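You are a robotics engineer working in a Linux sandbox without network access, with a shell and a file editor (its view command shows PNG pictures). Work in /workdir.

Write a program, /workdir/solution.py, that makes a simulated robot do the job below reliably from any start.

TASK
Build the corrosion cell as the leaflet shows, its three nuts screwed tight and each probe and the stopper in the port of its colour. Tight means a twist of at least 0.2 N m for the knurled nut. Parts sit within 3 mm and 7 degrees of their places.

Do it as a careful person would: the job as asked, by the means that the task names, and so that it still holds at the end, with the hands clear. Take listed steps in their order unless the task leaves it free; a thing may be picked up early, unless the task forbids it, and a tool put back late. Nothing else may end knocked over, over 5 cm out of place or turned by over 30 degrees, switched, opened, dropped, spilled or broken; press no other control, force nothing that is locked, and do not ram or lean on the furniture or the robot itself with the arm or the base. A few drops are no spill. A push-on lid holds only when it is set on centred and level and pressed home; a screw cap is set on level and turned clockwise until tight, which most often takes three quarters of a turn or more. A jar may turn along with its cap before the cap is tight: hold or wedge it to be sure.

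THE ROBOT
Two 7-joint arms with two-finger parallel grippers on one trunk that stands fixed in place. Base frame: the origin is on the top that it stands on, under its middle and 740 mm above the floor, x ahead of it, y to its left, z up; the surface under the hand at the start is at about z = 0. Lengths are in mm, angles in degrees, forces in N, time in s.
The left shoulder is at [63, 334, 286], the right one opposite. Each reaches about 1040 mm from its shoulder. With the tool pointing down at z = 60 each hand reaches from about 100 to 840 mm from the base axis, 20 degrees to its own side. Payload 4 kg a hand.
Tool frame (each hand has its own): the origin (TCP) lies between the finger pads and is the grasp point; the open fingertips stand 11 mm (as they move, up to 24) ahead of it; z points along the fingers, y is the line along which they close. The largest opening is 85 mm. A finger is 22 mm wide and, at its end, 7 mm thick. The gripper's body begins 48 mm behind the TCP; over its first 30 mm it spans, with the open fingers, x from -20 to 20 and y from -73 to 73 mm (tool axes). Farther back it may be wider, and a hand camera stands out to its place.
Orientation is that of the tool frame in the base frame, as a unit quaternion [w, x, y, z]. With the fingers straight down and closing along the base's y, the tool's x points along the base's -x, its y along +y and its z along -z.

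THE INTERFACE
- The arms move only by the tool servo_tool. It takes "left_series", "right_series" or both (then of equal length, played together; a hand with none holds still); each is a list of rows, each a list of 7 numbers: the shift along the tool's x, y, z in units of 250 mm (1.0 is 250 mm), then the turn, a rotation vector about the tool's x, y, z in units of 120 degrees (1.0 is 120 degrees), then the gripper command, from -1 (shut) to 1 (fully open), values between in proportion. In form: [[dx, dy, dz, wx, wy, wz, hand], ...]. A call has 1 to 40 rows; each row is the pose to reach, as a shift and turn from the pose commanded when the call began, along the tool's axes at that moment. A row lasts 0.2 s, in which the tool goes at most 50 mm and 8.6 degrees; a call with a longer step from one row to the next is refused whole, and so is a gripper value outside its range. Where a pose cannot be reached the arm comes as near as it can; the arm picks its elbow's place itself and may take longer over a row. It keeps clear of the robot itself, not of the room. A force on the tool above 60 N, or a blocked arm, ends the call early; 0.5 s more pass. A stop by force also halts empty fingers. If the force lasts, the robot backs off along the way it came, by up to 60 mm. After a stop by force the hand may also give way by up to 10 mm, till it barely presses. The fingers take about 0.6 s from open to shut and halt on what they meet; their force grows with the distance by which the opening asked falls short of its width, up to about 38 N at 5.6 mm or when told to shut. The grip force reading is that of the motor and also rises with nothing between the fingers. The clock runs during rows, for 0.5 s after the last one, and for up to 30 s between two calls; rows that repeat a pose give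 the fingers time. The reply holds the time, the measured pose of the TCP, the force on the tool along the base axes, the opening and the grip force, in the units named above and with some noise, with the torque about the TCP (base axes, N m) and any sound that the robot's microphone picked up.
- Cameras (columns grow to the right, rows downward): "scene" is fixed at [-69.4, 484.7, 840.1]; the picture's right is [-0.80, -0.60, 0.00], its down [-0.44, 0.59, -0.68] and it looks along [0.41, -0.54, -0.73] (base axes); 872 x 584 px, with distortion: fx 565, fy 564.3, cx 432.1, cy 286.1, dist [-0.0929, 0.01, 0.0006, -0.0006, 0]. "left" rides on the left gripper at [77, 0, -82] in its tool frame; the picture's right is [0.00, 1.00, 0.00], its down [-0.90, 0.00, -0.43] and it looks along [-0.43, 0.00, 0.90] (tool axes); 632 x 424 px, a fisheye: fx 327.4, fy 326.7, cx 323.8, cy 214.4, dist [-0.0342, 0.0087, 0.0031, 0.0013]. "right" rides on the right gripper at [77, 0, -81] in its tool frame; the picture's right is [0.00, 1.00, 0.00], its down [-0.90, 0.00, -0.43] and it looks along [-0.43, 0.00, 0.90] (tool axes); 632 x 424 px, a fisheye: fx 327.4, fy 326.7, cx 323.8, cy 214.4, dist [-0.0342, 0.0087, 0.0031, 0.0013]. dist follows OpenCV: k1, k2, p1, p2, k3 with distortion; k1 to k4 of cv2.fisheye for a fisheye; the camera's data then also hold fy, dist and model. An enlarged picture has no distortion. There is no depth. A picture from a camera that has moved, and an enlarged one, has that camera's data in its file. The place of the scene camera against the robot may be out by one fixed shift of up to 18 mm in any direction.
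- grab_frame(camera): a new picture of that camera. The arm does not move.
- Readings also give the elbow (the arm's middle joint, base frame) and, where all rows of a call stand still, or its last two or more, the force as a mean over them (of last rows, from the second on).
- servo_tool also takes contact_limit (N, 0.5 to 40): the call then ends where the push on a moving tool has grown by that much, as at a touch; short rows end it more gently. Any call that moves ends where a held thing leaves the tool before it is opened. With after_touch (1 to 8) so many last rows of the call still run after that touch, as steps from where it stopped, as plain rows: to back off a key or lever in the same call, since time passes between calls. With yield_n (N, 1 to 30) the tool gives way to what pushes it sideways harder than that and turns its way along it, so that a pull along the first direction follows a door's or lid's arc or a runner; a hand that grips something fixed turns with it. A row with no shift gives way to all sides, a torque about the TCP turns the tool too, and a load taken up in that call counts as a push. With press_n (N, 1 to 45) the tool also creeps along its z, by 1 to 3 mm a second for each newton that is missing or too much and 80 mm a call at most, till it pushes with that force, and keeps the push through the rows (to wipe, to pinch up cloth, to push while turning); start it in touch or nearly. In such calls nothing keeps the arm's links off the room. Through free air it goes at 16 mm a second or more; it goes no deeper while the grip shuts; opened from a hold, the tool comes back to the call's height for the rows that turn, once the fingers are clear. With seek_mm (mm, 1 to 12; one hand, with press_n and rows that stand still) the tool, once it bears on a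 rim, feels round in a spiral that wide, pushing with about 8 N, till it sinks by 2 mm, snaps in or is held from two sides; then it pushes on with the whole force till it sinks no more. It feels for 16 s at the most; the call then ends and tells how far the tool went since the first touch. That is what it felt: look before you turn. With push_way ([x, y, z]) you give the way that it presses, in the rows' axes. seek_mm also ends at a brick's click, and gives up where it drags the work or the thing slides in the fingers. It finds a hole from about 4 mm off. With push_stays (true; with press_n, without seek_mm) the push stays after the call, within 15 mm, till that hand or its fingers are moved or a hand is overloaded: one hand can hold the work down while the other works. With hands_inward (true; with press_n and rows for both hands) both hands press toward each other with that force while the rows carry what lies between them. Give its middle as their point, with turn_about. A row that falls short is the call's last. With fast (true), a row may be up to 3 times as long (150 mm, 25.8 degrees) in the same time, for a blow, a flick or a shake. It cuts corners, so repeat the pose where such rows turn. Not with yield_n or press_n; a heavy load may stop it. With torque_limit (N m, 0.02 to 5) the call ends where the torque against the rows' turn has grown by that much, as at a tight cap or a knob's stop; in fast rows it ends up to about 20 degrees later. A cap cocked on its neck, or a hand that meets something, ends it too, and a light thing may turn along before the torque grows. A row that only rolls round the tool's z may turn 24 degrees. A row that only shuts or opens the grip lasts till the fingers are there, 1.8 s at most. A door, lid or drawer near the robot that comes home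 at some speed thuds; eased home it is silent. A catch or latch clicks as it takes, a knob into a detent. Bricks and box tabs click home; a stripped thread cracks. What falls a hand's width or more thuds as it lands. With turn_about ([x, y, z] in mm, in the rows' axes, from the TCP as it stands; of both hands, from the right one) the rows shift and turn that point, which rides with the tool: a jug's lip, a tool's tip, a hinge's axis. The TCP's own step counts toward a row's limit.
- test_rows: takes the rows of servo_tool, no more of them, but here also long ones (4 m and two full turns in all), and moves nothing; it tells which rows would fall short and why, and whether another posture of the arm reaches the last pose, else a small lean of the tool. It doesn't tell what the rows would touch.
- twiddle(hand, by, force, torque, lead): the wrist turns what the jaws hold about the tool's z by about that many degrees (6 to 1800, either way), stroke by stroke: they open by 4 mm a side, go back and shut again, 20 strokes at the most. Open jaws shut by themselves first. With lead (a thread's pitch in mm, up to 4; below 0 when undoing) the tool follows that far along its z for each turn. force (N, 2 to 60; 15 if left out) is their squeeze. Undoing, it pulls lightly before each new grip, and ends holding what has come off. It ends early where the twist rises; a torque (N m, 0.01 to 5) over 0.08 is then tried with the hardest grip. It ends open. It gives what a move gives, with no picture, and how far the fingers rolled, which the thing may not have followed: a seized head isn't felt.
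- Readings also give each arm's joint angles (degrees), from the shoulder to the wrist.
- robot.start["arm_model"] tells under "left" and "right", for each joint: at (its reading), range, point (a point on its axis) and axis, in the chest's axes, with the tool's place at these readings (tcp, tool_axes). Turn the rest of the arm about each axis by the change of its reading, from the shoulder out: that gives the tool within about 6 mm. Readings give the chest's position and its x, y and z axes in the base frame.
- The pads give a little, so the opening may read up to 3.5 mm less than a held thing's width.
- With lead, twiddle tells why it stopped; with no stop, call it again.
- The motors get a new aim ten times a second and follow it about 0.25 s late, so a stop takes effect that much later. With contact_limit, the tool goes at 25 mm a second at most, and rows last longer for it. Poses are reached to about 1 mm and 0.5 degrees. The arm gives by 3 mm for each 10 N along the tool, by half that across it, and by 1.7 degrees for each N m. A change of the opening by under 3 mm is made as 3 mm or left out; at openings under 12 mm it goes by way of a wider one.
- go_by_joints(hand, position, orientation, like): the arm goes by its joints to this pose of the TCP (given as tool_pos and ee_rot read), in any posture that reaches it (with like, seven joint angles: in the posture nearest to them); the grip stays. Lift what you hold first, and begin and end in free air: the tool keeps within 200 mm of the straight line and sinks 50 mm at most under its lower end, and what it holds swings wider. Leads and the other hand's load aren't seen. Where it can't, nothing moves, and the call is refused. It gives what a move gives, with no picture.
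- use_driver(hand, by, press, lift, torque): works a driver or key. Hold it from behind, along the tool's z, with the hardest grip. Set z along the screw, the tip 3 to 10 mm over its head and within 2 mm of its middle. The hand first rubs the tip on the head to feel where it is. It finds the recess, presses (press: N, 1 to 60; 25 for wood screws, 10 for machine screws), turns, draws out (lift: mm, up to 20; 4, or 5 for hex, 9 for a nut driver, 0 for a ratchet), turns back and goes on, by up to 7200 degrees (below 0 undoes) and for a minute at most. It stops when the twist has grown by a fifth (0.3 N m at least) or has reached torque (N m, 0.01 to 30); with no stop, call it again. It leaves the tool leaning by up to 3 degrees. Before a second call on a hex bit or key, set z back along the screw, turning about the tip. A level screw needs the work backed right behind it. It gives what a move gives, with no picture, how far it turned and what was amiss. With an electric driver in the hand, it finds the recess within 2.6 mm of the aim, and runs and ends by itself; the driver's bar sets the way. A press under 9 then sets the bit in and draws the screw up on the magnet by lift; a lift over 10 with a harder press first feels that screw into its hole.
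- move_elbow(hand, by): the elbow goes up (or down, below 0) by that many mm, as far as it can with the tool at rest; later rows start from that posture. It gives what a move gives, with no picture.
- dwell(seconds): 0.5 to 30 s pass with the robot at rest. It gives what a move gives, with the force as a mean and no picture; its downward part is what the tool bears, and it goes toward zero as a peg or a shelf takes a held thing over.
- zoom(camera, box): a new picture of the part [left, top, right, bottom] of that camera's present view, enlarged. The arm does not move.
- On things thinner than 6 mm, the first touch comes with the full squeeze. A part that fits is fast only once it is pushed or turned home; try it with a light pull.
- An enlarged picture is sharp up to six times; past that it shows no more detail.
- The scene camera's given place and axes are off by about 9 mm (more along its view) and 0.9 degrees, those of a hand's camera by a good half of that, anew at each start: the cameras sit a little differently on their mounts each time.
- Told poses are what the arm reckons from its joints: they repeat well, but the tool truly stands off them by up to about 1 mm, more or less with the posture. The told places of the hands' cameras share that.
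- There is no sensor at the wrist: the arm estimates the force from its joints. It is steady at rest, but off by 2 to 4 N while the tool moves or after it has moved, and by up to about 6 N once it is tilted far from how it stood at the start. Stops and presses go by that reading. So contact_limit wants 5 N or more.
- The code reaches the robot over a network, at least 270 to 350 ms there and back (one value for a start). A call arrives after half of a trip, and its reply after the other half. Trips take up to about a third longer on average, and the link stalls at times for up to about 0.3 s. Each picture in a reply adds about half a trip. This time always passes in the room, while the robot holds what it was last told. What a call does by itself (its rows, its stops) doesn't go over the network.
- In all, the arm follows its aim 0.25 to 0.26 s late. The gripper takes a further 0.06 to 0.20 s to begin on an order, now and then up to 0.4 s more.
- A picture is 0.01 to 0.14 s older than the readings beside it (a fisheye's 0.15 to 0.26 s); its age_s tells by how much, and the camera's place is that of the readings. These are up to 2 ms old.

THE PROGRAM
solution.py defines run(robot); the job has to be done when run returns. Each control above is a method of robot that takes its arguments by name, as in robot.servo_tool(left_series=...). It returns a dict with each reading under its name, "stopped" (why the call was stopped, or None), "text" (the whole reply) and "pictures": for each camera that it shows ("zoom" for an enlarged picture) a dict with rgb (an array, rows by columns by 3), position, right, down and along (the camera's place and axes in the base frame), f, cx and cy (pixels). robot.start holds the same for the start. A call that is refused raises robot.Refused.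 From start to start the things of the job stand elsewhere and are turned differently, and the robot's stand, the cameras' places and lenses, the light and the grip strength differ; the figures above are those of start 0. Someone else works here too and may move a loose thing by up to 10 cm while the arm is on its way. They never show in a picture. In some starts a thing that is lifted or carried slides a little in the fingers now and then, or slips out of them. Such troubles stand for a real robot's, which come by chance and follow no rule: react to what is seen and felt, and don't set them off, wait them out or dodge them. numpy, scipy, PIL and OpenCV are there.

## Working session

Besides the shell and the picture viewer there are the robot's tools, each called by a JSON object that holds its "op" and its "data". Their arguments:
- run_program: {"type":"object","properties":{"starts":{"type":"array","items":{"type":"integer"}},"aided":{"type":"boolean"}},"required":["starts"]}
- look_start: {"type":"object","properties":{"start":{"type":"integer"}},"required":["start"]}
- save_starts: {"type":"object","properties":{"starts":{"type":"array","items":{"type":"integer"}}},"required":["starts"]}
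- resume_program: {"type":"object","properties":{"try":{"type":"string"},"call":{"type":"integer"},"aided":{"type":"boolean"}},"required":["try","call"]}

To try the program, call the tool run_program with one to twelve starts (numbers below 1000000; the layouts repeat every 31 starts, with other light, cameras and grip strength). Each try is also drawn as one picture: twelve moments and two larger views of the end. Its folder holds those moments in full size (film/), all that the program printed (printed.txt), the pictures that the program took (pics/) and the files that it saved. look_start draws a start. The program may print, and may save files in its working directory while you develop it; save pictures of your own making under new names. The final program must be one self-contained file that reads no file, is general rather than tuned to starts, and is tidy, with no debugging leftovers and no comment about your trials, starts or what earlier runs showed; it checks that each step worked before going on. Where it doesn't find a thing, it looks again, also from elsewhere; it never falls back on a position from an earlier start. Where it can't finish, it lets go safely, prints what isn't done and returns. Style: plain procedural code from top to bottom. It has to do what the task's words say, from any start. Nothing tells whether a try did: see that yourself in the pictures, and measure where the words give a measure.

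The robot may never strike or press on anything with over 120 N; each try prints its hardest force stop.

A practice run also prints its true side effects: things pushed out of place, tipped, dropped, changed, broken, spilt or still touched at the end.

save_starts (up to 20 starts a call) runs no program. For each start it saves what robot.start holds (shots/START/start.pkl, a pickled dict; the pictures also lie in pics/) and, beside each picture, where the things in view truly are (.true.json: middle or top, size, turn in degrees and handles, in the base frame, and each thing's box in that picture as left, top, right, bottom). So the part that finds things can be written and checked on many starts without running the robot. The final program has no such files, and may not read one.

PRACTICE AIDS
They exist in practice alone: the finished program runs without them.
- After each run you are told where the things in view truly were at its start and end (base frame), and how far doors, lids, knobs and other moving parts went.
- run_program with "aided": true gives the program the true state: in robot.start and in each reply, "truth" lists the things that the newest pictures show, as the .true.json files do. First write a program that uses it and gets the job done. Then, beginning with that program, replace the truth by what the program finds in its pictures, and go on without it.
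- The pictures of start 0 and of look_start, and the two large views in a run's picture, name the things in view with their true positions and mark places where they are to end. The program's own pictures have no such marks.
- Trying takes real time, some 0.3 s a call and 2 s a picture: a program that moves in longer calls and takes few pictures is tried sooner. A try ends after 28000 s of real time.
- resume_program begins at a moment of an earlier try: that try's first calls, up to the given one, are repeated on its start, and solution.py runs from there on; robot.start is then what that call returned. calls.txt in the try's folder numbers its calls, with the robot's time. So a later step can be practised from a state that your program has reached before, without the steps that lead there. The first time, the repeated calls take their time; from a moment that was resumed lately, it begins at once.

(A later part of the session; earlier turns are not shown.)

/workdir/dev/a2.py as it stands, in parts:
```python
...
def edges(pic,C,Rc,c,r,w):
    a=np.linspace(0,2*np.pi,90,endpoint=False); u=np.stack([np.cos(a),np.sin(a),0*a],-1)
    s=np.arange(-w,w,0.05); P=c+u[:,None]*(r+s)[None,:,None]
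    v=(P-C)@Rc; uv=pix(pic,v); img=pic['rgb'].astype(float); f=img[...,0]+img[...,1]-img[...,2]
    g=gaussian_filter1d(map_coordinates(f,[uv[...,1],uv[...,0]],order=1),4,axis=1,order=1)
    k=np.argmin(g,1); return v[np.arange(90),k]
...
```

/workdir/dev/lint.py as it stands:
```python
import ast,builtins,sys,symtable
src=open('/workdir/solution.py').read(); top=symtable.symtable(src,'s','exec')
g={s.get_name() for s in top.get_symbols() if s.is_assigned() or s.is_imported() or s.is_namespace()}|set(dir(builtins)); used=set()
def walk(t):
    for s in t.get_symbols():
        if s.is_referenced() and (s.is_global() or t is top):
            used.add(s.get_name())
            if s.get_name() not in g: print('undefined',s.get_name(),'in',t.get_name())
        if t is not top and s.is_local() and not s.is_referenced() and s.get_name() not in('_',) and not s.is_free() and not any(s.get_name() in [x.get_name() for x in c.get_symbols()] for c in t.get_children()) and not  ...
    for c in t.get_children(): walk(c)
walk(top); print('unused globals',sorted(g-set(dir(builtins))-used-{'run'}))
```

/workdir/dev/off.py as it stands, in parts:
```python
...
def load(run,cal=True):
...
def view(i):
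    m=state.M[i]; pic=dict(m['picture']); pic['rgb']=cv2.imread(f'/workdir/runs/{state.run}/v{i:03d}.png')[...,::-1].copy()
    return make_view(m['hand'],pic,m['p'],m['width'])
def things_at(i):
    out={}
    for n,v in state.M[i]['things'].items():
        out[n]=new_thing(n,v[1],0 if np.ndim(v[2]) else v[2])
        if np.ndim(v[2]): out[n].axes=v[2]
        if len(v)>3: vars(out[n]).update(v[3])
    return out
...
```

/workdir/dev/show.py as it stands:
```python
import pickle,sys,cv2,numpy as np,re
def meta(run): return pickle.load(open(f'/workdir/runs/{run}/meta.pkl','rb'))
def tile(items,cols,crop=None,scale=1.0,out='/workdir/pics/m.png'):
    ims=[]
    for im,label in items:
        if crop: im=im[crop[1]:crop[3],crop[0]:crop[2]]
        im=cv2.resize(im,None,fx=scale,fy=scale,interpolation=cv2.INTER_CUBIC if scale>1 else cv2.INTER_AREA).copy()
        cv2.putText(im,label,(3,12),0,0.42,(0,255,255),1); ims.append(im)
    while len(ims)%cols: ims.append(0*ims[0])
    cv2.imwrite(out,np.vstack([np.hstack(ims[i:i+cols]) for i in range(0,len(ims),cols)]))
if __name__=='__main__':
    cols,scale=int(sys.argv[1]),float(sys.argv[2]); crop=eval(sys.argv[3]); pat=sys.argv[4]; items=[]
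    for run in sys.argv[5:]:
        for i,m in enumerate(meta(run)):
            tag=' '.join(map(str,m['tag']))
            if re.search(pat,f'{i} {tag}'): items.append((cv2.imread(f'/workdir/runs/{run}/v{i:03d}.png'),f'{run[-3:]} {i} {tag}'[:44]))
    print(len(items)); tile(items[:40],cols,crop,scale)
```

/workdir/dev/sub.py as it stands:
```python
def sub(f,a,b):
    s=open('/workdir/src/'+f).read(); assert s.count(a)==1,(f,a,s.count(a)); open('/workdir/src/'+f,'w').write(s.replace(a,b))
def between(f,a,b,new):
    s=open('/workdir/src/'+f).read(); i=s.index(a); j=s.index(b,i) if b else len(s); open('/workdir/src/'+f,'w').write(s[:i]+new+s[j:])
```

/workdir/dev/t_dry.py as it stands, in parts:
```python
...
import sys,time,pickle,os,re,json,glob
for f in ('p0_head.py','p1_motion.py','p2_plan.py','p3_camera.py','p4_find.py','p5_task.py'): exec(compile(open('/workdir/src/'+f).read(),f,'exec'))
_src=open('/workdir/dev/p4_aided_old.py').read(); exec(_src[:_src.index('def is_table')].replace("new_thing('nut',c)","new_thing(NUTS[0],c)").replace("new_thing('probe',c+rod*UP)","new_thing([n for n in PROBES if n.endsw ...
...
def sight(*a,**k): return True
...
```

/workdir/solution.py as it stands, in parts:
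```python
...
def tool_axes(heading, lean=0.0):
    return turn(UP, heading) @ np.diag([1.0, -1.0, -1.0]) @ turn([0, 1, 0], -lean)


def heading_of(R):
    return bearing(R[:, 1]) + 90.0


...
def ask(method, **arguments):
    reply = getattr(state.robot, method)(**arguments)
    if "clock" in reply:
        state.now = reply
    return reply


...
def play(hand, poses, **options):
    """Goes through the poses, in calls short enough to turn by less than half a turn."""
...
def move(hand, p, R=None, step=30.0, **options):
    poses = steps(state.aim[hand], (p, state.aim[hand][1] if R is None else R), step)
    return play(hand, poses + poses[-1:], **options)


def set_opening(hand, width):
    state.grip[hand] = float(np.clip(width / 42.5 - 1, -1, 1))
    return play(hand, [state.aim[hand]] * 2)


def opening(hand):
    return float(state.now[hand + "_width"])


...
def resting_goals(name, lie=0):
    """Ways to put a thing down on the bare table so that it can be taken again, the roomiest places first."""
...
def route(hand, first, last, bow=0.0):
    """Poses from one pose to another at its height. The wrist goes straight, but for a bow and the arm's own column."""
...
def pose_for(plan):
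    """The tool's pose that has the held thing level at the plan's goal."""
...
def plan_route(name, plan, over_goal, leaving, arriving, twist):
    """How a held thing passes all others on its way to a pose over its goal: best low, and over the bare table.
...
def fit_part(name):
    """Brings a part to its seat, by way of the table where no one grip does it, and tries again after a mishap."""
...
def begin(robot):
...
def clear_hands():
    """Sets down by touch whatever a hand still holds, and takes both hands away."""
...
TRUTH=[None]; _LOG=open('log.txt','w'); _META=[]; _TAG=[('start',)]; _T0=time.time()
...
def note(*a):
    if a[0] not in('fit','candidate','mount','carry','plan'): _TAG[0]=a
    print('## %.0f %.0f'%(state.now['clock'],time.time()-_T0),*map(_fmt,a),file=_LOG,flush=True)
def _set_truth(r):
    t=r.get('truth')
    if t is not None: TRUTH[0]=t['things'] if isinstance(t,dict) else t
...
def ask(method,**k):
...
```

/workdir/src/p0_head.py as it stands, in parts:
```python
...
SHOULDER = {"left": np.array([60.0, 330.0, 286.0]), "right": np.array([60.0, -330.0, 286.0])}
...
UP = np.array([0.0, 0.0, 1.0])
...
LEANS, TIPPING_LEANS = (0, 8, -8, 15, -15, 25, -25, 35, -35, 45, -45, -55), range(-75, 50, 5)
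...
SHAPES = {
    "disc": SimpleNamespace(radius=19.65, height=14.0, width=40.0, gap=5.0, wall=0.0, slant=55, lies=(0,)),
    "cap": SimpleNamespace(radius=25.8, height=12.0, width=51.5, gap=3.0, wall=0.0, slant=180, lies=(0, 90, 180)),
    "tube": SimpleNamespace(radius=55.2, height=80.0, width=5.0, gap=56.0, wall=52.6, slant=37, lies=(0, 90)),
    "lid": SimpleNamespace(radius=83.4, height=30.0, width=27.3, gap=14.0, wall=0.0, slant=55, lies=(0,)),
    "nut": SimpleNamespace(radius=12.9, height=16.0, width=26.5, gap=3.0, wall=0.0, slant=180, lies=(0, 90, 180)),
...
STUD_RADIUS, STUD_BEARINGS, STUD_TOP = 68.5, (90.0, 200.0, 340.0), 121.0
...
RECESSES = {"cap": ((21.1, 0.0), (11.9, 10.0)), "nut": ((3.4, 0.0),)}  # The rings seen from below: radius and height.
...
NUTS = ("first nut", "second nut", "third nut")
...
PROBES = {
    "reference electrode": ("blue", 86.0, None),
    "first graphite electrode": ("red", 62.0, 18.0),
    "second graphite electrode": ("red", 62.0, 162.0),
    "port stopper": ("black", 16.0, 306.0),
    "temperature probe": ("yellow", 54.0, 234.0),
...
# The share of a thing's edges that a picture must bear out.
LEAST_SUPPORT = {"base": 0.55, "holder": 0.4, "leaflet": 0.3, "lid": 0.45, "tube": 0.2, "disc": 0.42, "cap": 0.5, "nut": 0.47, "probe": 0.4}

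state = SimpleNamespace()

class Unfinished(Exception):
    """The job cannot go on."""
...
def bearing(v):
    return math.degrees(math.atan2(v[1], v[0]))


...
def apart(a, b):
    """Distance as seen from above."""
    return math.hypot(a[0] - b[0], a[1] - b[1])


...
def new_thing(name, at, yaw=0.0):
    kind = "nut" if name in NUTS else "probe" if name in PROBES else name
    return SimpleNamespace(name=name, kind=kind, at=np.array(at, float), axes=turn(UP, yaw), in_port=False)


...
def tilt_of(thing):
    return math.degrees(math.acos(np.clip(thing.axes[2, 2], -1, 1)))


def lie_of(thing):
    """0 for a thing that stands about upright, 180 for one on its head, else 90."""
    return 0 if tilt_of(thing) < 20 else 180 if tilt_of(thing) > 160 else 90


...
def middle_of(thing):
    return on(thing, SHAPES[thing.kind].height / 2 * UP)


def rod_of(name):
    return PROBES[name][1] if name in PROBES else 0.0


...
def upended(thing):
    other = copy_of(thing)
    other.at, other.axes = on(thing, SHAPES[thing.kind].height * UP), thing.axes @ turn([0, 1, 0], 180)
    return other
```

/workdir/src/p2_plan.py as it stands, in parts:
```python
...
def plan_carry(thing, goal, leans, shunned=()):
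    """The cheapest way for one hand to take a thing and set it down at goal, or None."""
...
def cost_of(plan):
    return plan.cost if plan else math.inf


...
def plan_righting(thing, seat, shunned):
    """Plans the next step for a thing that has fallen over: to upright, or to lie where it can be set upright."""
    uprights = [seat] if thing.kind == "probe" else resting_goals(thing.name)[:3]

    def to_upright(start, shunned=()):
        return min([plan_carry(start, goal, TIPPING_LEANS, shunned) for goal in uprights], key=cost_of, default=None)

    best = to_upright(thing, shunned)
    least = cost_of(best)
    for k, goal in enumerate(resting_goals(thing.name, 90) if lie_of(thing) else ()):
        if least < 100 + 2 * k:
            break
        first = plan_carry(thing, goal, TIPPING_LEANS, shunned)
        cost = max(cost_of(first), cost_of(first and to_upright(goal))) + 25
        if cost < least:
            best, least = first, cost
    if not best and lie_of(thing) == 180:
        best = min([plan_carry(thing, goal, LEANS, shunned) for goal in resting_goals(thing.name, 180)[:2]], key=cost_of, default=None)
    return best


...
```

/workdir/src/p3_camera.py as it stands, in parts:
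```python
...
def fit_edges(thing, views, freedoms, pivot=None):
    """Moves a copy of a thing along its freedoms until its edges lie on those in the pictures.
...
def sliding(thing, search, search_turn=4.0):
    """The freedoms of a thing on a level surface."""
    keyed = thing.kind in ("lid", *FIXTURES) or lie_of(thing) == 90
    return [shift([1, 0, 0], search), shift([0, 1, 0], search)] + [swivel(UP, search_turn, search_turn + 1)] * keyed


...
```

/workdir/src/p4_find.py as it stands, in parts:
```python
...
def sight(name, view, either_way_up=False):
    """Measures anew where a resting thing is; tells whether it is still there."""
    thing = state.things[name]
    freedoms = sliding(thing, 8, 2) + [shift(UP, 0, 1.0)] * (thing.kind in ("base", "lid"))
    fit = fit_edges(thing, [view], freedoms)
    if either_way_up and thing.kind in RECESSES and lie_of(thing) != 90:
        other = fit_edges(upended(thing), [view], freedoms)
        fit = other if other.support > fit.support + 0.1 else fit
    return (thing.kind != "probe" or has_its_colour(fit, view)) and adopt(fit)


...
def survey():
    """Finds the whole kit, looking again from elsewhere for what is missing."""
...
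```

```bash
cd /workdir && python3 - <<'E'
import sys; sys.path.insert(0,'dev')
from sub import *
sub('p2_plan.py','''        first = plan_carry(thing, goal, TIPPING_LEANS, shunned)
        cost = max(cost_of(first), cost_of(first and to_upright(goal))) + 25
''','''        first = plan_carry(thing, goal, TIPPING_LEANS, shunned)
        onward = min(cost_of(first and to_upright(goal)), 110 if lie_of(thing) == 180 else math.inf)  # Lying, it can still be turned.
        cost = max(cost_of(first), onward) + 25
''')
E
(timeout 500 python3 dev/t_fall.py 'cap|nut' 0 1 2 3 4 5 6 7 8 9 > /tmp/d1.txt 2>&1 & timeout 500 python3 dev/t_fall.py 'cap|nut' 10 11 12 13 14 15 16 17 18 19 > /tmp/d2.txt 2>&1; wait); cat /tmp/d1.txt /tmp/d2.txt | wc -l;  cat /tmp/d1.txt /tmp/d2.txt | grep "FAIL\|^12 \|Err" | cut -c1-170; cat /tmp/d1.txt /tmp/d2.txt | awk '{print gsub(/</,"")}' | sort | uniq -c
```

```text
60
3 third nu [ 171. -334.   13.] 90 free 55 8s FAIL no grip reaches the third nut 
12 cap [368. 296.  12.] 180 free 59 8s <r -50>40 c77> <r 0>0 c8> <r 40>-50 c82> <r 0>0 c8S> 
12 second n [178.  -5.  13.] 90 free 34 2s <l 0>0 c14> <r 40>-50 c71> <r 0>0 c5S> 
12 third nu [ 253. -171.   13.] 90 free 28 16s FAIL no grip reaches the third nut 
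16 second n [ 280. -112.   13.] 90 free 22 18s FAIL no grip reaches the second nut 
      3 0
      3 2
     37 3
     14 4
      3 5
```

```bash
cd /workdir && cat dev/off.py | head -50; cat > dev/t_flip.py <<'E'
# offline: does sight() take an upright nut or cap for a flipped one (and the reverse)?
import sys; sys.path.insert(0,'/workdir/dev')
from off import *
import glob
for d in sorted(glob.glob('/workdir/runs/'+sys.argv[1])):
    run=d.split('/')[-1]; load(run); out=[]
    for i,m in enumerate(state.M):
        tag=m['tag']
        if tag[0]=='take' and (tag[1]=='cap' or 'nut' in tag[1]) and (i==0 or state.M[i-1]['tag']!=tag):
            state.things=things_at(i); name=tag[1]; th=state.things[name]
            if lie_of(th)==90: continue
            v=view(i); fr=sliding(th,8,2); a=fit_edges(th,[v],fr); b=fit_edges(upended(th),[v],fr)
            out.append('%s%s%s %.2f/%.2f%s'%(name[:2],'^' if lie_of(th) else '',str(tag[2])[0],a.support,b.support,' FLIP(%d)'%i if b.support>a.support+0.1 else ''))
    print(run,'; '.join(out),flush=True)
E
timeout 550 python3 dev/t_flip.py '01[46]_start*'
```

```text
import sys,time,pickle,os,re
sys.path.insert(0,'/workdir/dev')
for f in ('p0_head.py','p1_motion.py','p2_plan.py','p3_camera.py','p4_find.py'):
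    if os.path.exists('/workdir/src/'+f): exec(compile(open('/workdir/src/'+f).read(),f,'exec'))
from truth import *
from show import tile
np.set_printoptions(precision=2,suppress=True,linewidth=200)
RUNS=['011_start%d'%s for s in (1,2,3,6,7,10,11,12,14,18)]
def note(*a): pass
def load(run,cal=True):
    state.M=pickle.load(open(f'/workdir/runs/{run}/meta.pkl','rb')); state.run=run
    state.mounts={h:np.zeros(6) for h in HANDS}; state.calibrated=dict.fromkeys(HANDS,False); state.things={}; state.table_tone={}
    f=f'/workdir/runs/{run}/mounts.pkl'
    if cal and os.path.exists(f): state.mounts=pickle.load(open(f,'rb')); state.calibrated=dict.fromkeys(HANDS,True)
    elif cal and np.any(state.M[-1]['mount']):
        for m in state.M: state.mounts[m['hand']]=m['mount']
        state.calibrated=dict.fromkeys(HANDS,True)
    return state.M
def view(i):
    m=state.M[i]; pic=dict(m['picture']); pic['rgb']=cv2.imread(f'/workdir/runs/{state.run}/v{i:03d}.png')[...,::-1].copy()
    return make_view(m['hand'],pic,m['p'],m['width'])
def things_at(i):
    out={}
    for n,v in state.M[i]['things'].items():
        out[n]=new_thing(n,v[1],0 if np.ndim(v[2]) else v[2])
        if np.ndim(v[2]): out[n].axes=v[2]
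        if len(v)>3: vars(out[n]).update(v[3])
    return out
def tags(pat): return [i for i,m in enumerate(state.M) if re.search(pat,' '.join(map(str,m['tag'])))]
def draw(v,thing,size=None):
    e=seen_edges(thing,v)[0]; al=outline(thing,thing.axes.T@(v.eye-thing.at)); uv=project(v,on(thing,e[:,:3])); a=project(v,on(thing,al[:,:3]))
    c=(a.min(0)+a.max(0))/2; half=(a.max(0)-a.min(0)).max()/2*1.15+6; size=size or 300; k=size/2/half
    A=np.array([[k,0,size/2-k*c[0]],[0,k,size/2-k*c[1]]]); im=cv2.warpAffine(v.picture['rgb'][...,::-1].copy(),A,(size,size),flags=cv2.INTER_CUBIC)
    for q in uv@A[:,:2].T+A[:,2]: cv2.circle(im,tuple(np.rint(q*16).astype(int)),12,(255,0,255),-1,cv2.LINE_AA,4)
    return im
014_start0 ca4 0.94/0.53; ca0 0.93/0.51; ca4 0.96/0.54; ca0 0.81/0.45; ca4 0.94/0.54; ca0 0.95/0.53; th4 0.90/0.53; th0 0.80/0.34; fi4 0.87/0.52; fi0 0.88/0.30; se4 0.71/0.36; se0 0.74/0.39; se4 0.94/0.44; se0 0.66/0.30
014_start1 ca4 0.96/0.54; ca0 0.94/0.53; ca4 0.95/0.53; ca0 0.95/0.53; ca4 0.94/0.53; ca0 0.96/0.54; fi4 0.92/0.59; fi0 0.91/0.44; fi4 0.90/0.52; fi0 0.92/0.38; se4 0.90/0.42; se0 0.64/0.27; th4 0.76/0.46; th0 0.68/0.36; th4 0.91/0.44; th0 0.70/0.26
014_start12 ca4 0.92/0.52; ca0 0.90/0.50; fi4 0.93/0.54; fi0 0.93/0.31; se4 0.92/0.55; se0 0.88/0.33; th4 0.82/0.50; th0 0.80/0.35; th4 0.92/0.46; th0 0.75/0.31
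014_start14 ca4 0.93/0.52; ca0 0.89/0.53; ca4 0.93/0.52; ca0 0.91/0.53; th4 0.91/0.44; th0 0.79/0.25; se4 0.93/0.53; se0 0.89/0.34; se4 0.95/0.46; se0 0.69/0.31; fi4 0.84/0.55; fi0 0.75/0.35; fi4 0.94/0.56; fi0 0.87/0.34; fi4 0.94/0.55; fi0 0.91/0.35
014_start15 ca4 0.96/0.56; ca0 0.94/0.93; ca4 0.94/0.52; ca0 0.92/0.51; se4 0.90/0.52; se0 0.88/0.31; th4 0.91/0.57; th0 0.91/0.34; fi4 0.91/0.56; fi0 0.91/0.38
014_start2 ca4 0.93/0.55; ca0 0.91/0.52; ca4 0.94/0.54; ca0 0.96/0.57; th4 0.93/0.49; th0 0.65/0.26; se4 0.93/0.52; se0 0.85/0.30; fi4 0.90/0.45; fi0 0.68/0.26; fi4 0.91/0.50; fi0 0.73/0.27
014_start3 ca4 0.96/0.56; ca0 0.91/0.52; se4 0.82/0.33; se0 0.80/0.28; th4 0.94/0.55; th0 0.89/0.49; th4 0.90/0.43; th0 0.70/0.24; fi4 0.77/0.39; fi0 0.77/0.34; fi4 0.94/0.55; fi0 0.91/0.36
014_start4 ca4 0.95/0.54; ca0 0.96/0.54; fi4 0.77/0.35; fi0 0.69/0.29; th4 0.92/0.56; th0 0.90/0.38; se4 0.78/0.36; se0 0.79/0.31; se4 0.91/0.49; se0 0.74/0.32
014_start6 ca4 0.98/0.56; ca0 0.97/0.96; ca4 0.94/0.53; ca0 0.96/0.54
014_start7 ca4 0.95/0.55; ca0 0.95/0.53; th4 0.92/0.46; th0 0.70/0.30; fi4 0.91/0.44; fi0 0.75/0.28; se4 0.95/0.50; se0 0.81/0.25; se4 0.67/0.87 FLIP(85); se0 0.46/0.82 FLIP(86); se4 0.91/0.88; se0 0.79/0.66; se4 0.76/0.75; se0 0.56/0.55; se4 0.58/0.67; se0 0.52/0.64 FLIP(104); se4 0.63/0.70; se0 0.58/0.61; se4 0.54/0.65 FLIP(107); se0 0.51/0.50; se4 0.51/0.66 FLIP(109); se0 0.37/0.63 FLIP(110); se4 0.71/0.79; se0 0.59/0.56; se4 0.67/0.70; se0 0.52/0.64 FLIP(117); se4 0.62/0.73 FLIP(118); se0 0.50/0.64 FLIP(119); se4 0.83/0.76; se0 0.54/0.68 FLIP(122); se4 0.60/0.69; se0 0.57/0.60; se4 0.70/0.78; se0 0.56/0.61; se4 0.53/0.59; se0 0.55/0.51
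016_start31 ca4 0.96/0.53; ca0 0.95/0.55; ca4 0.96/0.53; ca0 0.93/0.54; fi4 0.92/0.57; fi0 0.90/0.38; fi^4 0.69/0.74; fi^0 0.76/0.81; fi4 0.93/0.44; fi0 0.79/0.31; se4 0.75/0.44; se0 0.77/0.32; se4 0.91/0.59; se0 0.89/0.35; se^4 0.84/0.76; se^0 0.84/0.71; se4 0.91/0.45; se0 0.73/0.32
016_start34 ca4 0.96/0.54; ca0 0.93/0.53; ca4 0.96/0.53; ca0 0.94/0.53
016_start39 ca4 0.87/0.50; ca0 0.93/0.51; ca4 0.74/0.90 FLIP(35); ca0 0.72/0.80; ca4 0.69/0.87 FLIP(41); ca0 0.73/0.82; ca4 0.72/0.93 FLIP(74); ca0 0.77/0.91 FLIP(75); ca4 0.68/0.89 FLIP(107); ca0 0.69/0.85 FLIP(108); ca4 0.73/0.92 FLIP(140); ca0 0.71/0.84 FLIP(141); ca4 0.76/0.93 FLIP(173); ca0 0.75/0.89 FLIP(174); ca4 0.73/0.91 FLIP(206); ca0 0.77/0.90 FLIP(207); ca4 0.67/0.86 FLIP(239); ca0 0.76/0.88 FLIP(240); ca4 0.75/0.94 FLIP(272); ca0 0.73/0.87 FLIP(273); ca4 0.69/0.90 FLIP(305); ca0 0.70/0.78; ca4 0.71/0.91 FLIP(338); ca0 0.75/0.82; ca4 0.66/0.87 FLIP(371); ca0 0.74/0.86 FLIP(372); ca4 0.73/0.93 FLIP(404); ca0 0.77/0.92 FLIP(405); ca4 0.71/0.92 FLIP(437); ca0 0.68/0.78; ca4 0.68/0.89 FLIP(470); ca0 0.71/0.87 FLIP(471); fi4 0.82/0.51; fi0 0.87/0.32; fi4 0.77/0.77; fi0 0.76/0.57; fi4 0.65/0.59; fi0 0.44/0.55 FLIP(560); fi4 0.70/0.70; fi0 0.68/0.60; fi4 0.79/0.71; fi0 0.64/0.60; fi4 0.67/0.64; fi0 0.61/0.62; fi4 0.36/0.57 FLIP(567); fi4 0.75/0.32; fi0 0.92/0.42; se4 0.68/0.71; se0 0.00/0.62 FLIP(621); se4 0.00/0.91 FLIP(625); se4 0.00/0.87 FLIP(629); se4 0.84/0.86; se0 0.79/0.68; se4 0.92/0.52; se0 0.85/0.31; se^4 0.84/0.77; se^0 0.84/0.55; se4 0.89/0.52; se0 0.87/0.32
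016_start40 ca4 0.96/0.54; ca0 0.96/0.55; ca4 0.96/0.53; ca0 0.97/0.53
```

```bash
cd /workdir && python3 - <<'E'
import sys; sys.path.insert(0,'dev')
from sub import *
sub('p4_find.py','''    if either_way_up and thing.kind in RECESSES and lie_of(thing) != 90:
        other = fit_edges(upended(thing), [view], freedoms)
        fit = other if other.support > fit.support + 0.1 else fit
''','''    if either_way_up and thing.kind in UPENDED_BONUS and lie_of(thing) != 90:
        both = fit, fit_edges(upended(thing), [view], freedoms)
        fit = max(both, key=lambda fit: fit.support + UPENDED_BONUS[fit.kind] * (lie_of(fit) == 180))
''')
sub('p0_head.py','''"nut": 0.47, "probe": 0.4}
''','''"nut": 0.47, "probe": 0.4}
UPENDED_BONUS = {"cap": -0.05, "nut": 0.12}  # A nut on its head still shows most of an upright one's edges.
''')
E
cat > dev/drop.py <<'E'

_carry=carry; _DROPPED=set(); _RNG=[None]; _T=[0]
def _truth_of(name,near):
    th=new_thing(name,near); key={'probe':name.replace('first ','').replace('second ','')}.get(th.kind,th.kind)
    c=[t for t in TRUTH[0] or [] if t['name'].endswith(key) and (th.kind=='probe' or t['name']!='gas tube')]
    return [(t['centre'],t['tilt']) for t in sorted(c,key=lambda t:apart(t['centre'],near))[:1]]
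def carry(name,plan):
    if name in _DROPPED or not plan.goal.seat or name not in _MODES: return _carry(name,plan)
    _DROPPED.add(name); rng=_RNG[0]; mode=rng.choice(_MODES[name]); hand=plan.hand; thing=state.things[name]
    if mode=='route':
        (p0,R0),(p,R)=state.aim[hand],pose_for(plan); p=p+max(plan.goal.entry+50,110-plan.goal.at[2])*UP
        way=plan_route(name,plan,(p,R),R0,R,0.0); move(hand,*way.first,step=25); poses=route(hand,state.aim[hand],way.end,way.bow)
        play(hand,poses[:max(1,int(len(poses)*rng.uniform(0.15,1.0)))])
    else:
        goals=[g for g in resting_goals(name)[:5] if 330<apart(g.at,SHOULDER[hand])<600] or resting_goals(name); goal=goals[rng.integers(len(goals))]
        goal.at=goal.at+(rod_of(name)-40*(name in PROBES))*UP; goal.entry=0
        _carry(name,SimpleNamespace(**{**vars(plan),'goal':goal,'leave':bearing(goal.at-SHOULDER[hand])})); p,R=state.aim[hand]
        lean={'tube':-70,'probe':-25}.get(thing.kind,-75 if mode=='tilt' else -85); move(hand,p+25*UP,R); move(hand,p+(25 if name in('tube',*PROBES) else -25)*UP,tool_axes(heading_of(R),lean))
    if opening(hand)>2: set_opening(hand,85)
    ask('dwell',seconds=2); note('dropped',name,mode); print(name,mode,end=': ')
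    return False
_find_again=find_again
def find_again(name,hand):
    _find_again(name,hand); t=state.things[name]
    if t.kind in SHAPES: print('found',middle_of(t).round().tolist(),round(tilt_of(t)),'%.2f'%t.support,'true',_truth_of(name,t.at),end='; ')
_plan_move=plan_move
def plan_move(*a):
    if state.now['clock']>_T[0]+800: raise Unfinished('clock')
    return _plan_move(*a)
def run(robot):
    _set_truth(robot.start); begin(robot)
    try:
        survey(); _RNG[0]=np.random.default_rng(int(state.things['base'].at[0]*10))
        for name in _PARTS:
            _T[0]=state.now['clock']
            if _T[0]>2200: break
            if name in NUTS: state.studs[name]=STUD_BEARINGS[NUTS.index(name)]
            try: fit_part(name); print('ok',name,round(state.now['clock']-_T[0]))
            except Unfinished as e:
                print('FAILED',name,e); note('failed',name,str(e)); clear_hands()
                if name in ('disc','tube','lid'): break
    except Exception:
        traceback.print_exc(file=_LOG); _LOG.flush(); print('CRASH')
    note('end')
E
cat > dev/cfg.py <<'E'
_PARTS=['disc','cap','tube','lid','first nut','second nut','first graphite electrode','port stopper']
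_MODES={'disc':['route'],'cap':['tilt','route'],'tube':['tilt'],'lid':['route'],'first nut':['tilt'],'second nut':['route'],'first graphite electrode':['tilt'],'port stopper':['route']}
E
./build.sh dev; python3 dev/lint.py | grep -v "unused local"; cat dev/drop.py dev/cfg.py >> solution.py
```

```text
1793 solution.py
unused globals []
```

{"op": "run_program", "data": {"starts": [33,37,38,41,44,47], "aided": true}}

```text
start 33: the program ran to its end; ended at 2265 s after 952 calls; force stops 0; side effects: ec sample was dropped, not set down; ec nut2 was dropped, not set down; ec lid was dropped, not set down; picture: runs/017_start33/film.png
truly, at the start (base frame, mm): cell base middle [203.0, 45.0, 61.0], turned -90.0 degrees; polished sample disc middle [202.0, 376.0, 7.0], turned 137.0 degrees; masking cap middle [291.0, 333.0, 6.0], turned -64.0 degrees; cell tube middle [171.0, 219.0, 40.0], turned -18.0 degrees; cell lid middle [487.0, 277.0, 15.0], turned 114.0 degrees; graphite electrode middle [340.0, -142.0, 84.0], turned 152.0 degrees; graphite electrode middle [247.0, -206.0, 84.0], turned 152.0 degrees; gas tube middle [271.0, -162.0, 82.0], turned 152.0 degrees; temperature probe middle [294.0, -230.0, 88.0], turned 152.0 degrees; port stopper middle [294.0, -118.0, 105.0], turned 152.0 degrees; reference electrode middle [317.0, -186.0, 72.0], turned 152.0 degrees; knurled nut middle [367.0, 14.0, 8.0], turned 41.0 degrees; knurled nut middle [453.0, -151.0, 8.0], turned 129.0 degrees; knurled nut middle [166.0, -73.0, 8.0], turned -97.0 degrees; electrode holder middle [294.0, -174.0, 50.0], turned -118.0 degrees; leaflet middle [604.0, -65.0, 133.0], turned -90.0 degrees
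truly, at the end (base frame, mm): cell base middle [203.0, 45.0, 61.0], turned -90.0 degrees; cell tube middle [203.0, 45.0, 54.0], turned 5.0 degrees; cell lid middle [211.0, 44.0, 109.0], turned -90.0 degrees; graphite electrode middle [340.0, -142.0, 84.0], turned 152.0 degrees; graphite electrode middle [247.0, -206.0, 84.0], turned 152.0 degrees; gas tube middle [271.0, -162.0, 82.0], turned 152.0 degrees; temperature probe middle [294.0, -230.0, 88.0], turned 152.0 degrees; port stopper middle [294.0, -118.0, 105.0], turned 152.0 degrees; reference electrode middle [317.0, -186.0, 72.0], turned 152.0 degrees; knurled nut middle [367.0, 14.0, 8.0], turned 41.0 degrees; knurled nut middle [180.0, 110.0, 118.0], turned 168.0 degrees; knurled nut middle [272.0, 44.0, 118.0], turned 93.0 degrees; electrode holder middle [294.0, -174.0, 50.0], turned -118.0 degrees
disc route: found [363.0, 109.0, 7.0] 0 0.79 true [([362.0, 110.0, 7.0], 0)]; ok disc 301
cap tilt: found [408.0, -42.0, 6.0] 180 0.96 true [([408.0, -42.0, 6.0], 180)]; ok cap 365
tube tilt: found [345.0, 131.0, 55.0] 90 0.40 true [([344.0, 132.0, 55.0], 90)]; ok tube 236
lid route: found [300.0, 130.0, 27.0] 9 0.98 true [([305.0, 138.0, 26.0], 9)]; ok lid 261
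found [81.0, -127.0, 8.0] 0 0.91 true [([81.0, -125.0, 8.0], 0)]; first nut tilt: found [513.0, 211.0, 8.0] 180 0.80 true [([511.0, 211.0, 8.0], 180)]; found [410.0, 197.0, 13.0] 90 0.64 true [([408.0, 198.0, 14.0], 90)]; ok first nut 747
second nut route: found [220.0, 71.0, 113.0] 0 0.82 true [([220.0, 71.0, 112.0], 0)]; ok second nut 193

start 37: the program ran to its end; ended at 1846 s after 780 calls; force stops 0; side effects: ec sample was dropped, not set down; ec tube was dropped, not set down; ec lid was dropped, not set down; picture: runs/017_start37/film.png
truly, at the start (base frame, mm): cell base middle [249.0, 68.0, 61.0], turned 154.0 degrees; polished sample disc middle [451.0, 182.0, 7.0], turned 43.0 degrees; masking cap middle [56.0, 430.0, 6.0], turned 38.0 degrees; cell tube middle [291.0, 423.0, 40.0], turned -87.0 degrees; cell lid middle [490.0, 373.0, 15.0], turned 108.0 degrees; graphite electrode middle [348.0, -130.0, 84.0], turned 161.0 degrees; graphite electrode middle [266.0, -208.0, 84.0], turned 161.0 degrees; gas tube middle [283.0, -161.0, 82.0], turned 161.0 degrees; temperature probe middle [315.0, -225.0, 88.0], turned 161.0 degrees; port stopper middle [299.0, -113.0, 105.0], turned 161.0 degrees; reference electrode middle [332.0, -178.0, 72.0], turned 161.0 degrees; knurled nut middle [467.0, -127.0, 8.0], turned -136.0 degrees; knurled nut middle [422.0, 64.0, 8.0], turned -132.0 degrees; knurled nut middle [181.0, -164.0, 8.0], turned 111.0 degrees; electrode holder middle [307.0, -169.0, 50.0], turned -109.0 degrees; leaflet middle [604.0, -15.0, 133.0], turned -90.0 degrees
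truly, at the end (base frame, mm): cell base middle [249.0, 68.0, 61.0], turned 154.0 degrees; polished sample disc middle [249.0, 69.0, 21.0], turned -32.0 degrees; masking cap middle [249.0, 68.0, 25.0], turned 19.0 degrees; cell tube middle [250.0, 68.0, 54.0], turned 162.0 degrees; cell lid middle [246.0, 61.0, 109.0], turned 154.0 degrees; graphite electrode middle [348.0, -130.0, 84.0], turned 161.0 degrees; graphite electrode middle [214.0, 73.0, 88.0], turned -19.0 degrees; gas tube middle [283.0, -161.0, 82.0], turned 161.0 degrees; temperature probe middle [315.0, -225.0, 88.0], turned 161.0 degrees; port stopper middle [243.0, 104.0, 109.0], turned 159.0 degrees; reference electrode middle [332.0, -178.0, 72.0], turned 161.0 degrees; knurled nut middle [294.0, -65.0, 14.0], turned 33.0 degrees; knurled nut middle [422.0, 64.0, 8.0], turned -131.0 degrees; knurled nut middle [219.0, 6.0, 118.0], turned -91.0 degrees; electrode holder middle [307.0, -169.0, 50.0], turned -109.0 degrees; leaflet middle [604.0, -15.0, 133.0], turned -90.0 degrees
disc route: found [404.0, 152.0, 7.0] 0 0.84 true [([404.0, 152.0, 7.0], 0)]; ok disc 247
cap tilt: found [473.0, 184.0, 6.0] 0 0.95 true [([473.0, 185.0, 6.0], 0)]; ok cap 222
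tube tilt: found [446.0, 13.0, 49.0] 9 0.59 true [([447.0, 13.0, 48.0], 9)]; ok tube 223
lid route: found [417.0, 274.0, 15.0] 0 0.98 true [([409.0, 270.0, 15.0], 0)]; ok lid 194
first nut tilt: found [410.0, -42.0, 8.0] 0 0.93 true [([410.0, -41.0, 8.0], 0)]; ok first nut 183
second nut route: found [293.0, -66.0, 13.0] 93 0.66 true [([294.0, -65.0, 14.0], 90)]; FAILED second nut no grip reaches the second nut
first graphite electrode tilt: found [321.0, 239.0, 10.0] 85 0.69 true [([350.0, 231.0, 7.0], 86)]; ok first graphite electrode 233
port stopper route: found [384.0, 79.0, 10.0] 91 0.80 true [([377.0, 82.0, 9.0], 90)]; ok port stopper 234

start 38: the program ran to its end; ended at 1415 s after 606 calls; force stops 0; side effects: ec tube on the floor; ec sample was dropped, not set down; ec tube was dropped, not set down; picture: runs/017_start38/film.png
truly, at the start (base frame, mm): cell base middle [341.0, 172.0, 61.0], turned 155.0 degrees; polished sample disc middle [126.0, 410.0, 7.0], turned -115.0 degrees; masking cap middle [291.0, 446.0, 6.0], turned 26.0 degrees; cell tube middle [59.0, 137.0, 40.0], turned 75.0 degrees; cell lid middle [522.0, 450.0, 15.0], turned 53.0 degrees; graphite electrode middle [316.0, -64.0, 84.0], turned -166.0 degrees; graphite electrode middle [289.0, -174.0, 84.0], turned -166.0 degrees; gas tube middle [277.0, -125.0, 82.0], turned -166.0 degrees; temperature probe middle [340.0, -162.0, 88.0], turned -166.0 degrees; port stopper middle [266.0, -77.0, 105.0], turned -166.0 degrees; reference electrode middle [328.0, -113.0, 72.0], turned -166.0 degrees; knurled nut middle [438.0, -37.0, 8.0], turned 63.0 degrees; knurled nut middle [174.0, -9.0, 8.0], turned -77.0 degrees; knurled nut middle [129.0, -129.0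, 8.0], turned -100.0 degrees; electrode holder middle [303.0, -119.0, 50.0], turned -76.0 degrees; leaflet middle [588.0, -28.0, 133.0], turned -84.0 degrees
truly, at the end (base frame, mm): cell base middle [341.0, 172.0, 61.0], turned 155.0 degrees; polished sample disc middle [341.0, 172.0, 21.0], turned 81.0 degrees; masking cap middle [340.0, 173.0, 25.0], turned 125.0 degrees; cell lid middle [522.0, 450.0, 15.0], turned 53.0 degrees; graphite electrode middle [316.0, -65.0, 84.0], turned -166.0 degrees; graphite electrode middle [289.0, -174.0, 84.0], turned -166.0 degrees; gas tube middle [277.0, -126.0, 82.0], turned -166.0 degrees; temperature probe middle [339.0, -162.0, 88.0], turned -166.0 degrees; port stopper middle [265.0, -77.0, 105.0], turned -166.0 degrees; reference electrode middle [327.0, -113.0, 72.0], turned -166.0 degrees; knurled nut middle [438.0, -37.0, 8.0], turned 63.0 degrees; knurled nut middle [174.0, -9.0, 8.0], turned -77.0 degrees; knurled nut middle [129.0, -129.0, 8.0], turned -100.0 degrees; steel coupon middle [309.0, -665.0, 116.0], turned -89.0 degrees; steel coupon middle [370.0, -664.0, 116.0], turned -91.0 degrees; steel coupon middle [249.0, -664.0, 116.0], turned -89.0 degrees
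disc route: found [376.0, -12.0, 7.0] 0 0.77 true [([376.0, -12.0, 7.0], 0)]; ok disc 297
cap tilt: found [294.0, 2.0, 6.0] 0 0.94 true [([294.0, 1.0, 6.0], 0)]; ok cap 183
tube tilt: found [322.0, 35.0, 55.0] 90 0.35 true [([322.0, 34.0, 55.0], 90)]; FAILED tube the tube is nowhere to be seen

start 41: the program ran to its end; ended at 1329 s after 614 calls; force stops 0; side effects: none; picture: runs/017_start41/film.png
truly, at the start (base frame, mm): cell base middle [279.0, -41.0, 61.0], turned 176.0 degrees; polished sample disc middle [42.0, 202.0, 7.0], turned -112.0 degrees; masking cap middle [282.0, 282.0, 6.0], turned -135.0 degrees; cell tube middle [228.0, 165.0, 40.0], turned 12.0 degrees; cell lid middle [429.0, 209.0, 15.0], turned -90.0 degrees; graphite electrode middle [250.0, -224.0, 84.0], turned -161.0 degrees; graphite electrode middle [233.0, -336.0, 84.0], turned -161.0 degrees; gas tube middle [217.0, -288.0, 82.0], turned -161.0 degrees; temperature probe middle [283.0, -319.0, 88.0], turned -161.0 degrees; port stopper middle [201.0, -241.0, 105.0], turned -161.0 degrees; reference electrode middle [266.0, -272.0, 72.0], turned -161.0 degrees; knurled nut middle [126.0, -87.0, 8.0], turned -40.0 degrees; knurled nut middle [442.0, -72.0, 8.0], turned -98.0 degrees; knurled nut middle [453.0, -212.0, 8.0], turned -118.0 degrees; electrode holder middle [242.0, -280.0, 50.0], turned -71.0 degrees; leaflet middle [604.0, -115.0, 133.0], turned -90.0 degrees
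truly, at the end (base frame, mm): cell base middle [279.0, -41.0, 61.0], turned 176.0 degrees; polished sample disc middle [279.0, -40.0, 21.0], turned -128.0 degrees; masking cap middle [278.0, -41.0, 25.0], turned -66.0 degrees; cell tube middle [133.0, 73.0, 40.0], turned -15.0 degrees; cell lid middle [429.0, 209.0, 15.0], turned -90.0 degrees; graphite electrode middle [250.0, -224.0, 84.0], turned -161.0 degrees; graphite electrode middle [233.0, -336.0, 84.0], turned -161.0 degrees; gas tube middle [217.0, -288.0, 82.0], turned -161.0 degrees; temperature probe middle [283.0, -319.0, 88.0], turned -161.0 degrees; port stopper middle [201.0, -241.0, 105.0], turned -161.0 degrees; reference electrode middle [266.0, -272.0, 72.0], turned -161.0 degrees; knurled nut middle [126.0, -87.0, 8.0], turned -40.0 degrees; knurled nut middle [442.0, -72.0, 8.0], turned -98.0 degrees; knurled nut middle [453.0, -212.0, 8.0], turned -118.0 degrees; steel coupon middle [308.0, -765.0, 116.0], turned -89.0 degrees; steel coupon middle [370.0, -764.0, 116.0], turned -91.0 degrees
disc route: found [315.0, -143.0, 15.0] 25 0.68 true [([315.0, -144.0, 15.0], 155)]; ok disc 365
cap tilt: found [460.0, -151.0, 6.0] 0 0.96 true [([460.0, -151.0, 6.0], 0)]; ok cap 184
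tube tilt: found [133.0, 192.0, 56.0] 90 0.38 true [([133.0, 192.0, 55.0], 90)]; FAILED tube the tube goes neither to its seat nor back

start 44: the program ran to its end; ended at 1996 s after 879 calls; force stops 0; side effects: none; picture: runs/017_start44/film.png
truly, at the start (base frame, mm): cell base middle [376.0, 10.0, 61.0], turned 75.0 degrees; polished sample disc middle [264.0, 240.0, 7.0], turned 172.0 degrees; masking cap middle [200.0, 117.0, 6.0], turned 88.0 degrees; cell tube middle [248.0, 343.0, 40.0], turned -99.0 degrees; cell lid middle [466.0, 302.0, 15.0], turned 118.0 degrees; graphite electrode middle [421.0, -161.0, 84.0], turned 169.0 degrees; graphite electrode middle [351.0, -249.0, 84.0], turned 169.0 degrees; gas tube middle [361.0, -200.0, 82.0], turned 169.0 degrees; temperature probe middle [402.0, -259.0, 88.0], turned 169.0 degrees; port stopper middle [370.0, -151.0, 105.0], turned 169.0 degrees; reference electrode middle [412.0, -210.0, 72.0], turned 169.0 degrees; knurled nut middle [226.0, 27.0, 8.0], turned 10.0 degrees; knurled nut middle [89.0, -218.0, 8.0], turned -157.0 degrees; knurled nut middle [370.0, -380.0, 8.0], turned -13.0 degrees; electrode holder middle [386.0, -205.0, 50.0], turned -101.0 degrees; leaflet middle [602.0, -98.0, 133.0], turned -90.0 degrees
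truly, at the end (base frame, mm): cell base middle [376.0, 10.0, 61.0], turned 75.0 degrees; masking cap middle [376.0, 10.0, 25.0], turned 139.0 degrees; cell tube middle [376.0, 11.0, 54.0], turned 24.0 degrees; cell lid middle [368.0, 13.0, 109.0], turned 75.0 degrees; graphite electrode middle [375.0, 47.0, 88.0], turned 150.0 degrees; graphite electrode middle [351.0, -249.0, 84.0], turned 169.0 degrees; gas tube middle [361.0, -200.0, 82.0], turned 169.0 degrees; temperature probe middle [402.0, -259.0, 88.0], turned 169.0 degrees; port stopper middle [489.0, 33.0, 9.0], turned -179.0 degrees; reference electrode middle [412.0, -210.0, 72.0], turned 169.0 degrees; knurled nut middle [309.0, 29.0, 118.0], turned -71.0 degrees; knurled nut middle [381.0, -58.0, 118.0], turned 154.0 degrees; knurled nut middle [370.0, -380.0, 8.0], turned -13.0 degrees; steel coupon middle [309.0, -715.0, 116.0], turned -89.0 degrees; steel coupon middle [370.0, -714.0, 116.0], turned -91.0 degrees; steel coupon middle [249.0, -714.0, 116.0], turned -89.0 degrees
disc route: found [298.0, 107.0, 15.0] 24 0.74 true [([298.0, 108.0, 14.0], 24)]; ok disc 307
cap tilt: found [228.0, 219.0, 7.0] 0 0.94 true [([227.0, 219.0, 6.0], 0)]; ok cap 182
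tube tilt: found [314.0, 250.0, 40.0] 0 0.43 true [([313.0, 251.0, 40.0], 0)]; ok tube 189
lid route: found [450.0, 232.0, 15.0] 0 0.95 true [([441.0, 230.0, 15.0], 0)]; ok lid 182
first nut tilt: found [196.0, 56.0, 8.0] 0 0.90 true [([195.0, 57.0, 8.0], 0)]; ok first nut 177
second nut route: found [421.0, 140.0, 8.0] 0 0.87 true [([421.0, 140.0, 8.0], 0)]; ok second nut 212
first graphite electrode tilt: found [160.0, 86.0, 11.0] 85 0.78 true [([171.0, 59.0, 7.0], 86)]; found [258.0, 90.0, 11.0] 85 0.77 true [([234.0, 107.0, 7.0], 86)]; ok first graphite electrode 459
port stopper route: found [489.0, 41.0, 8.0] 90 0.65 true [([489.0, 33.0, 9.0], 90)]; FAILED port stopper no grip reaches the port stopper

start 47: the program ran to its end; ended at 2401 s after 1217 calls; force stops 0; side effects: none; picture: runs/017_start47/film.png
truly, at the start (base frame, mm): cell base middle [299.0, 10.0, 61.0], turned -88.0 degrees; polished sample disc middle [109.0, 104.0, 7.0], turned 85.0 degrees; masking cap middle [205.0, 435.0, 6.0], turned -82.0 degrees; cell tube middle [232.0, 262.0, 40.0], turned -166.0 degrees; cell lid middle [454.0, 276.0, 15.0], turned -126.0 degrees; graphite electrode middle [374.0, -140.0, 84.0], turned 177.0 degrees; graphite electrode middle [317.0, -237.0, 84.0], turned 177.0 degrees; gas tube middle [319.0, -187.0, 82.0], turned 177.0 degrees; temperature probe middle [369.0, -240.0, 88.0], turned 177.0 degrees; port stopper middle [322.0, -137.0, 105.0], turned 177.0 degrees; reference electrode middle [371.0, -190.0, 72.0], turned 177.0 degrees; knurled nut middle [387.0, -347.0, 8.0], turned 19.0 degrees; knurled nut middle [251.0, -328.0, 8.0], turned -80.0 degrees; knurled nut middle [459.0, -14.0, 8.0], turned -171.0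 degrees; leaflet middle [604.0, -74.0, 133.0], turned -88.0 degrees; electrode holder middle [345.0, -189.0, 50.0], turned -93.0 degrees
truly, at the end (base frame, mm): 
disc route: found [256.0, 5.0, 25.0] 12 0.82 true [([255.0, 5.0, 25.0], 169)]; ok disc 381
cap route: found [193.0, -82.0, 14.0] 16 0.97 true [([193.0, -82.0, 13.0], 16)]; found [106.0, -76.0, 7.0] 1 0.97 true [([106.0, -76.0, 6.0], 0)]; ok cap 369
tube tilt: found [162.0, 200.0, 40.0] 0 0.52 true [([161.0, 200.0, 40.0], 180)]; ok tube 167
lid route: found [363.0, 135.0, 25.0] 7 0.95 true [([371.0, 132.0, 25.0], 7)]; ok lid 248
first nut tilt: found [270.0, 195.0, 8.0] 180 0.85 true [([269.0, 196.0, 8.0], 180)]; FAILED first nut the first nut goes neither to its seat nor back
second nut route: found [251.0, -138.0, 8.0] 0 0.90 true []; ok second nut 164
first graphite electrode tilt: found [120.0, 59.0, 10.0] 85 0.75 true []; FAILED first graphite electrode the first graphite electrode goes neither to its seat nor back
```

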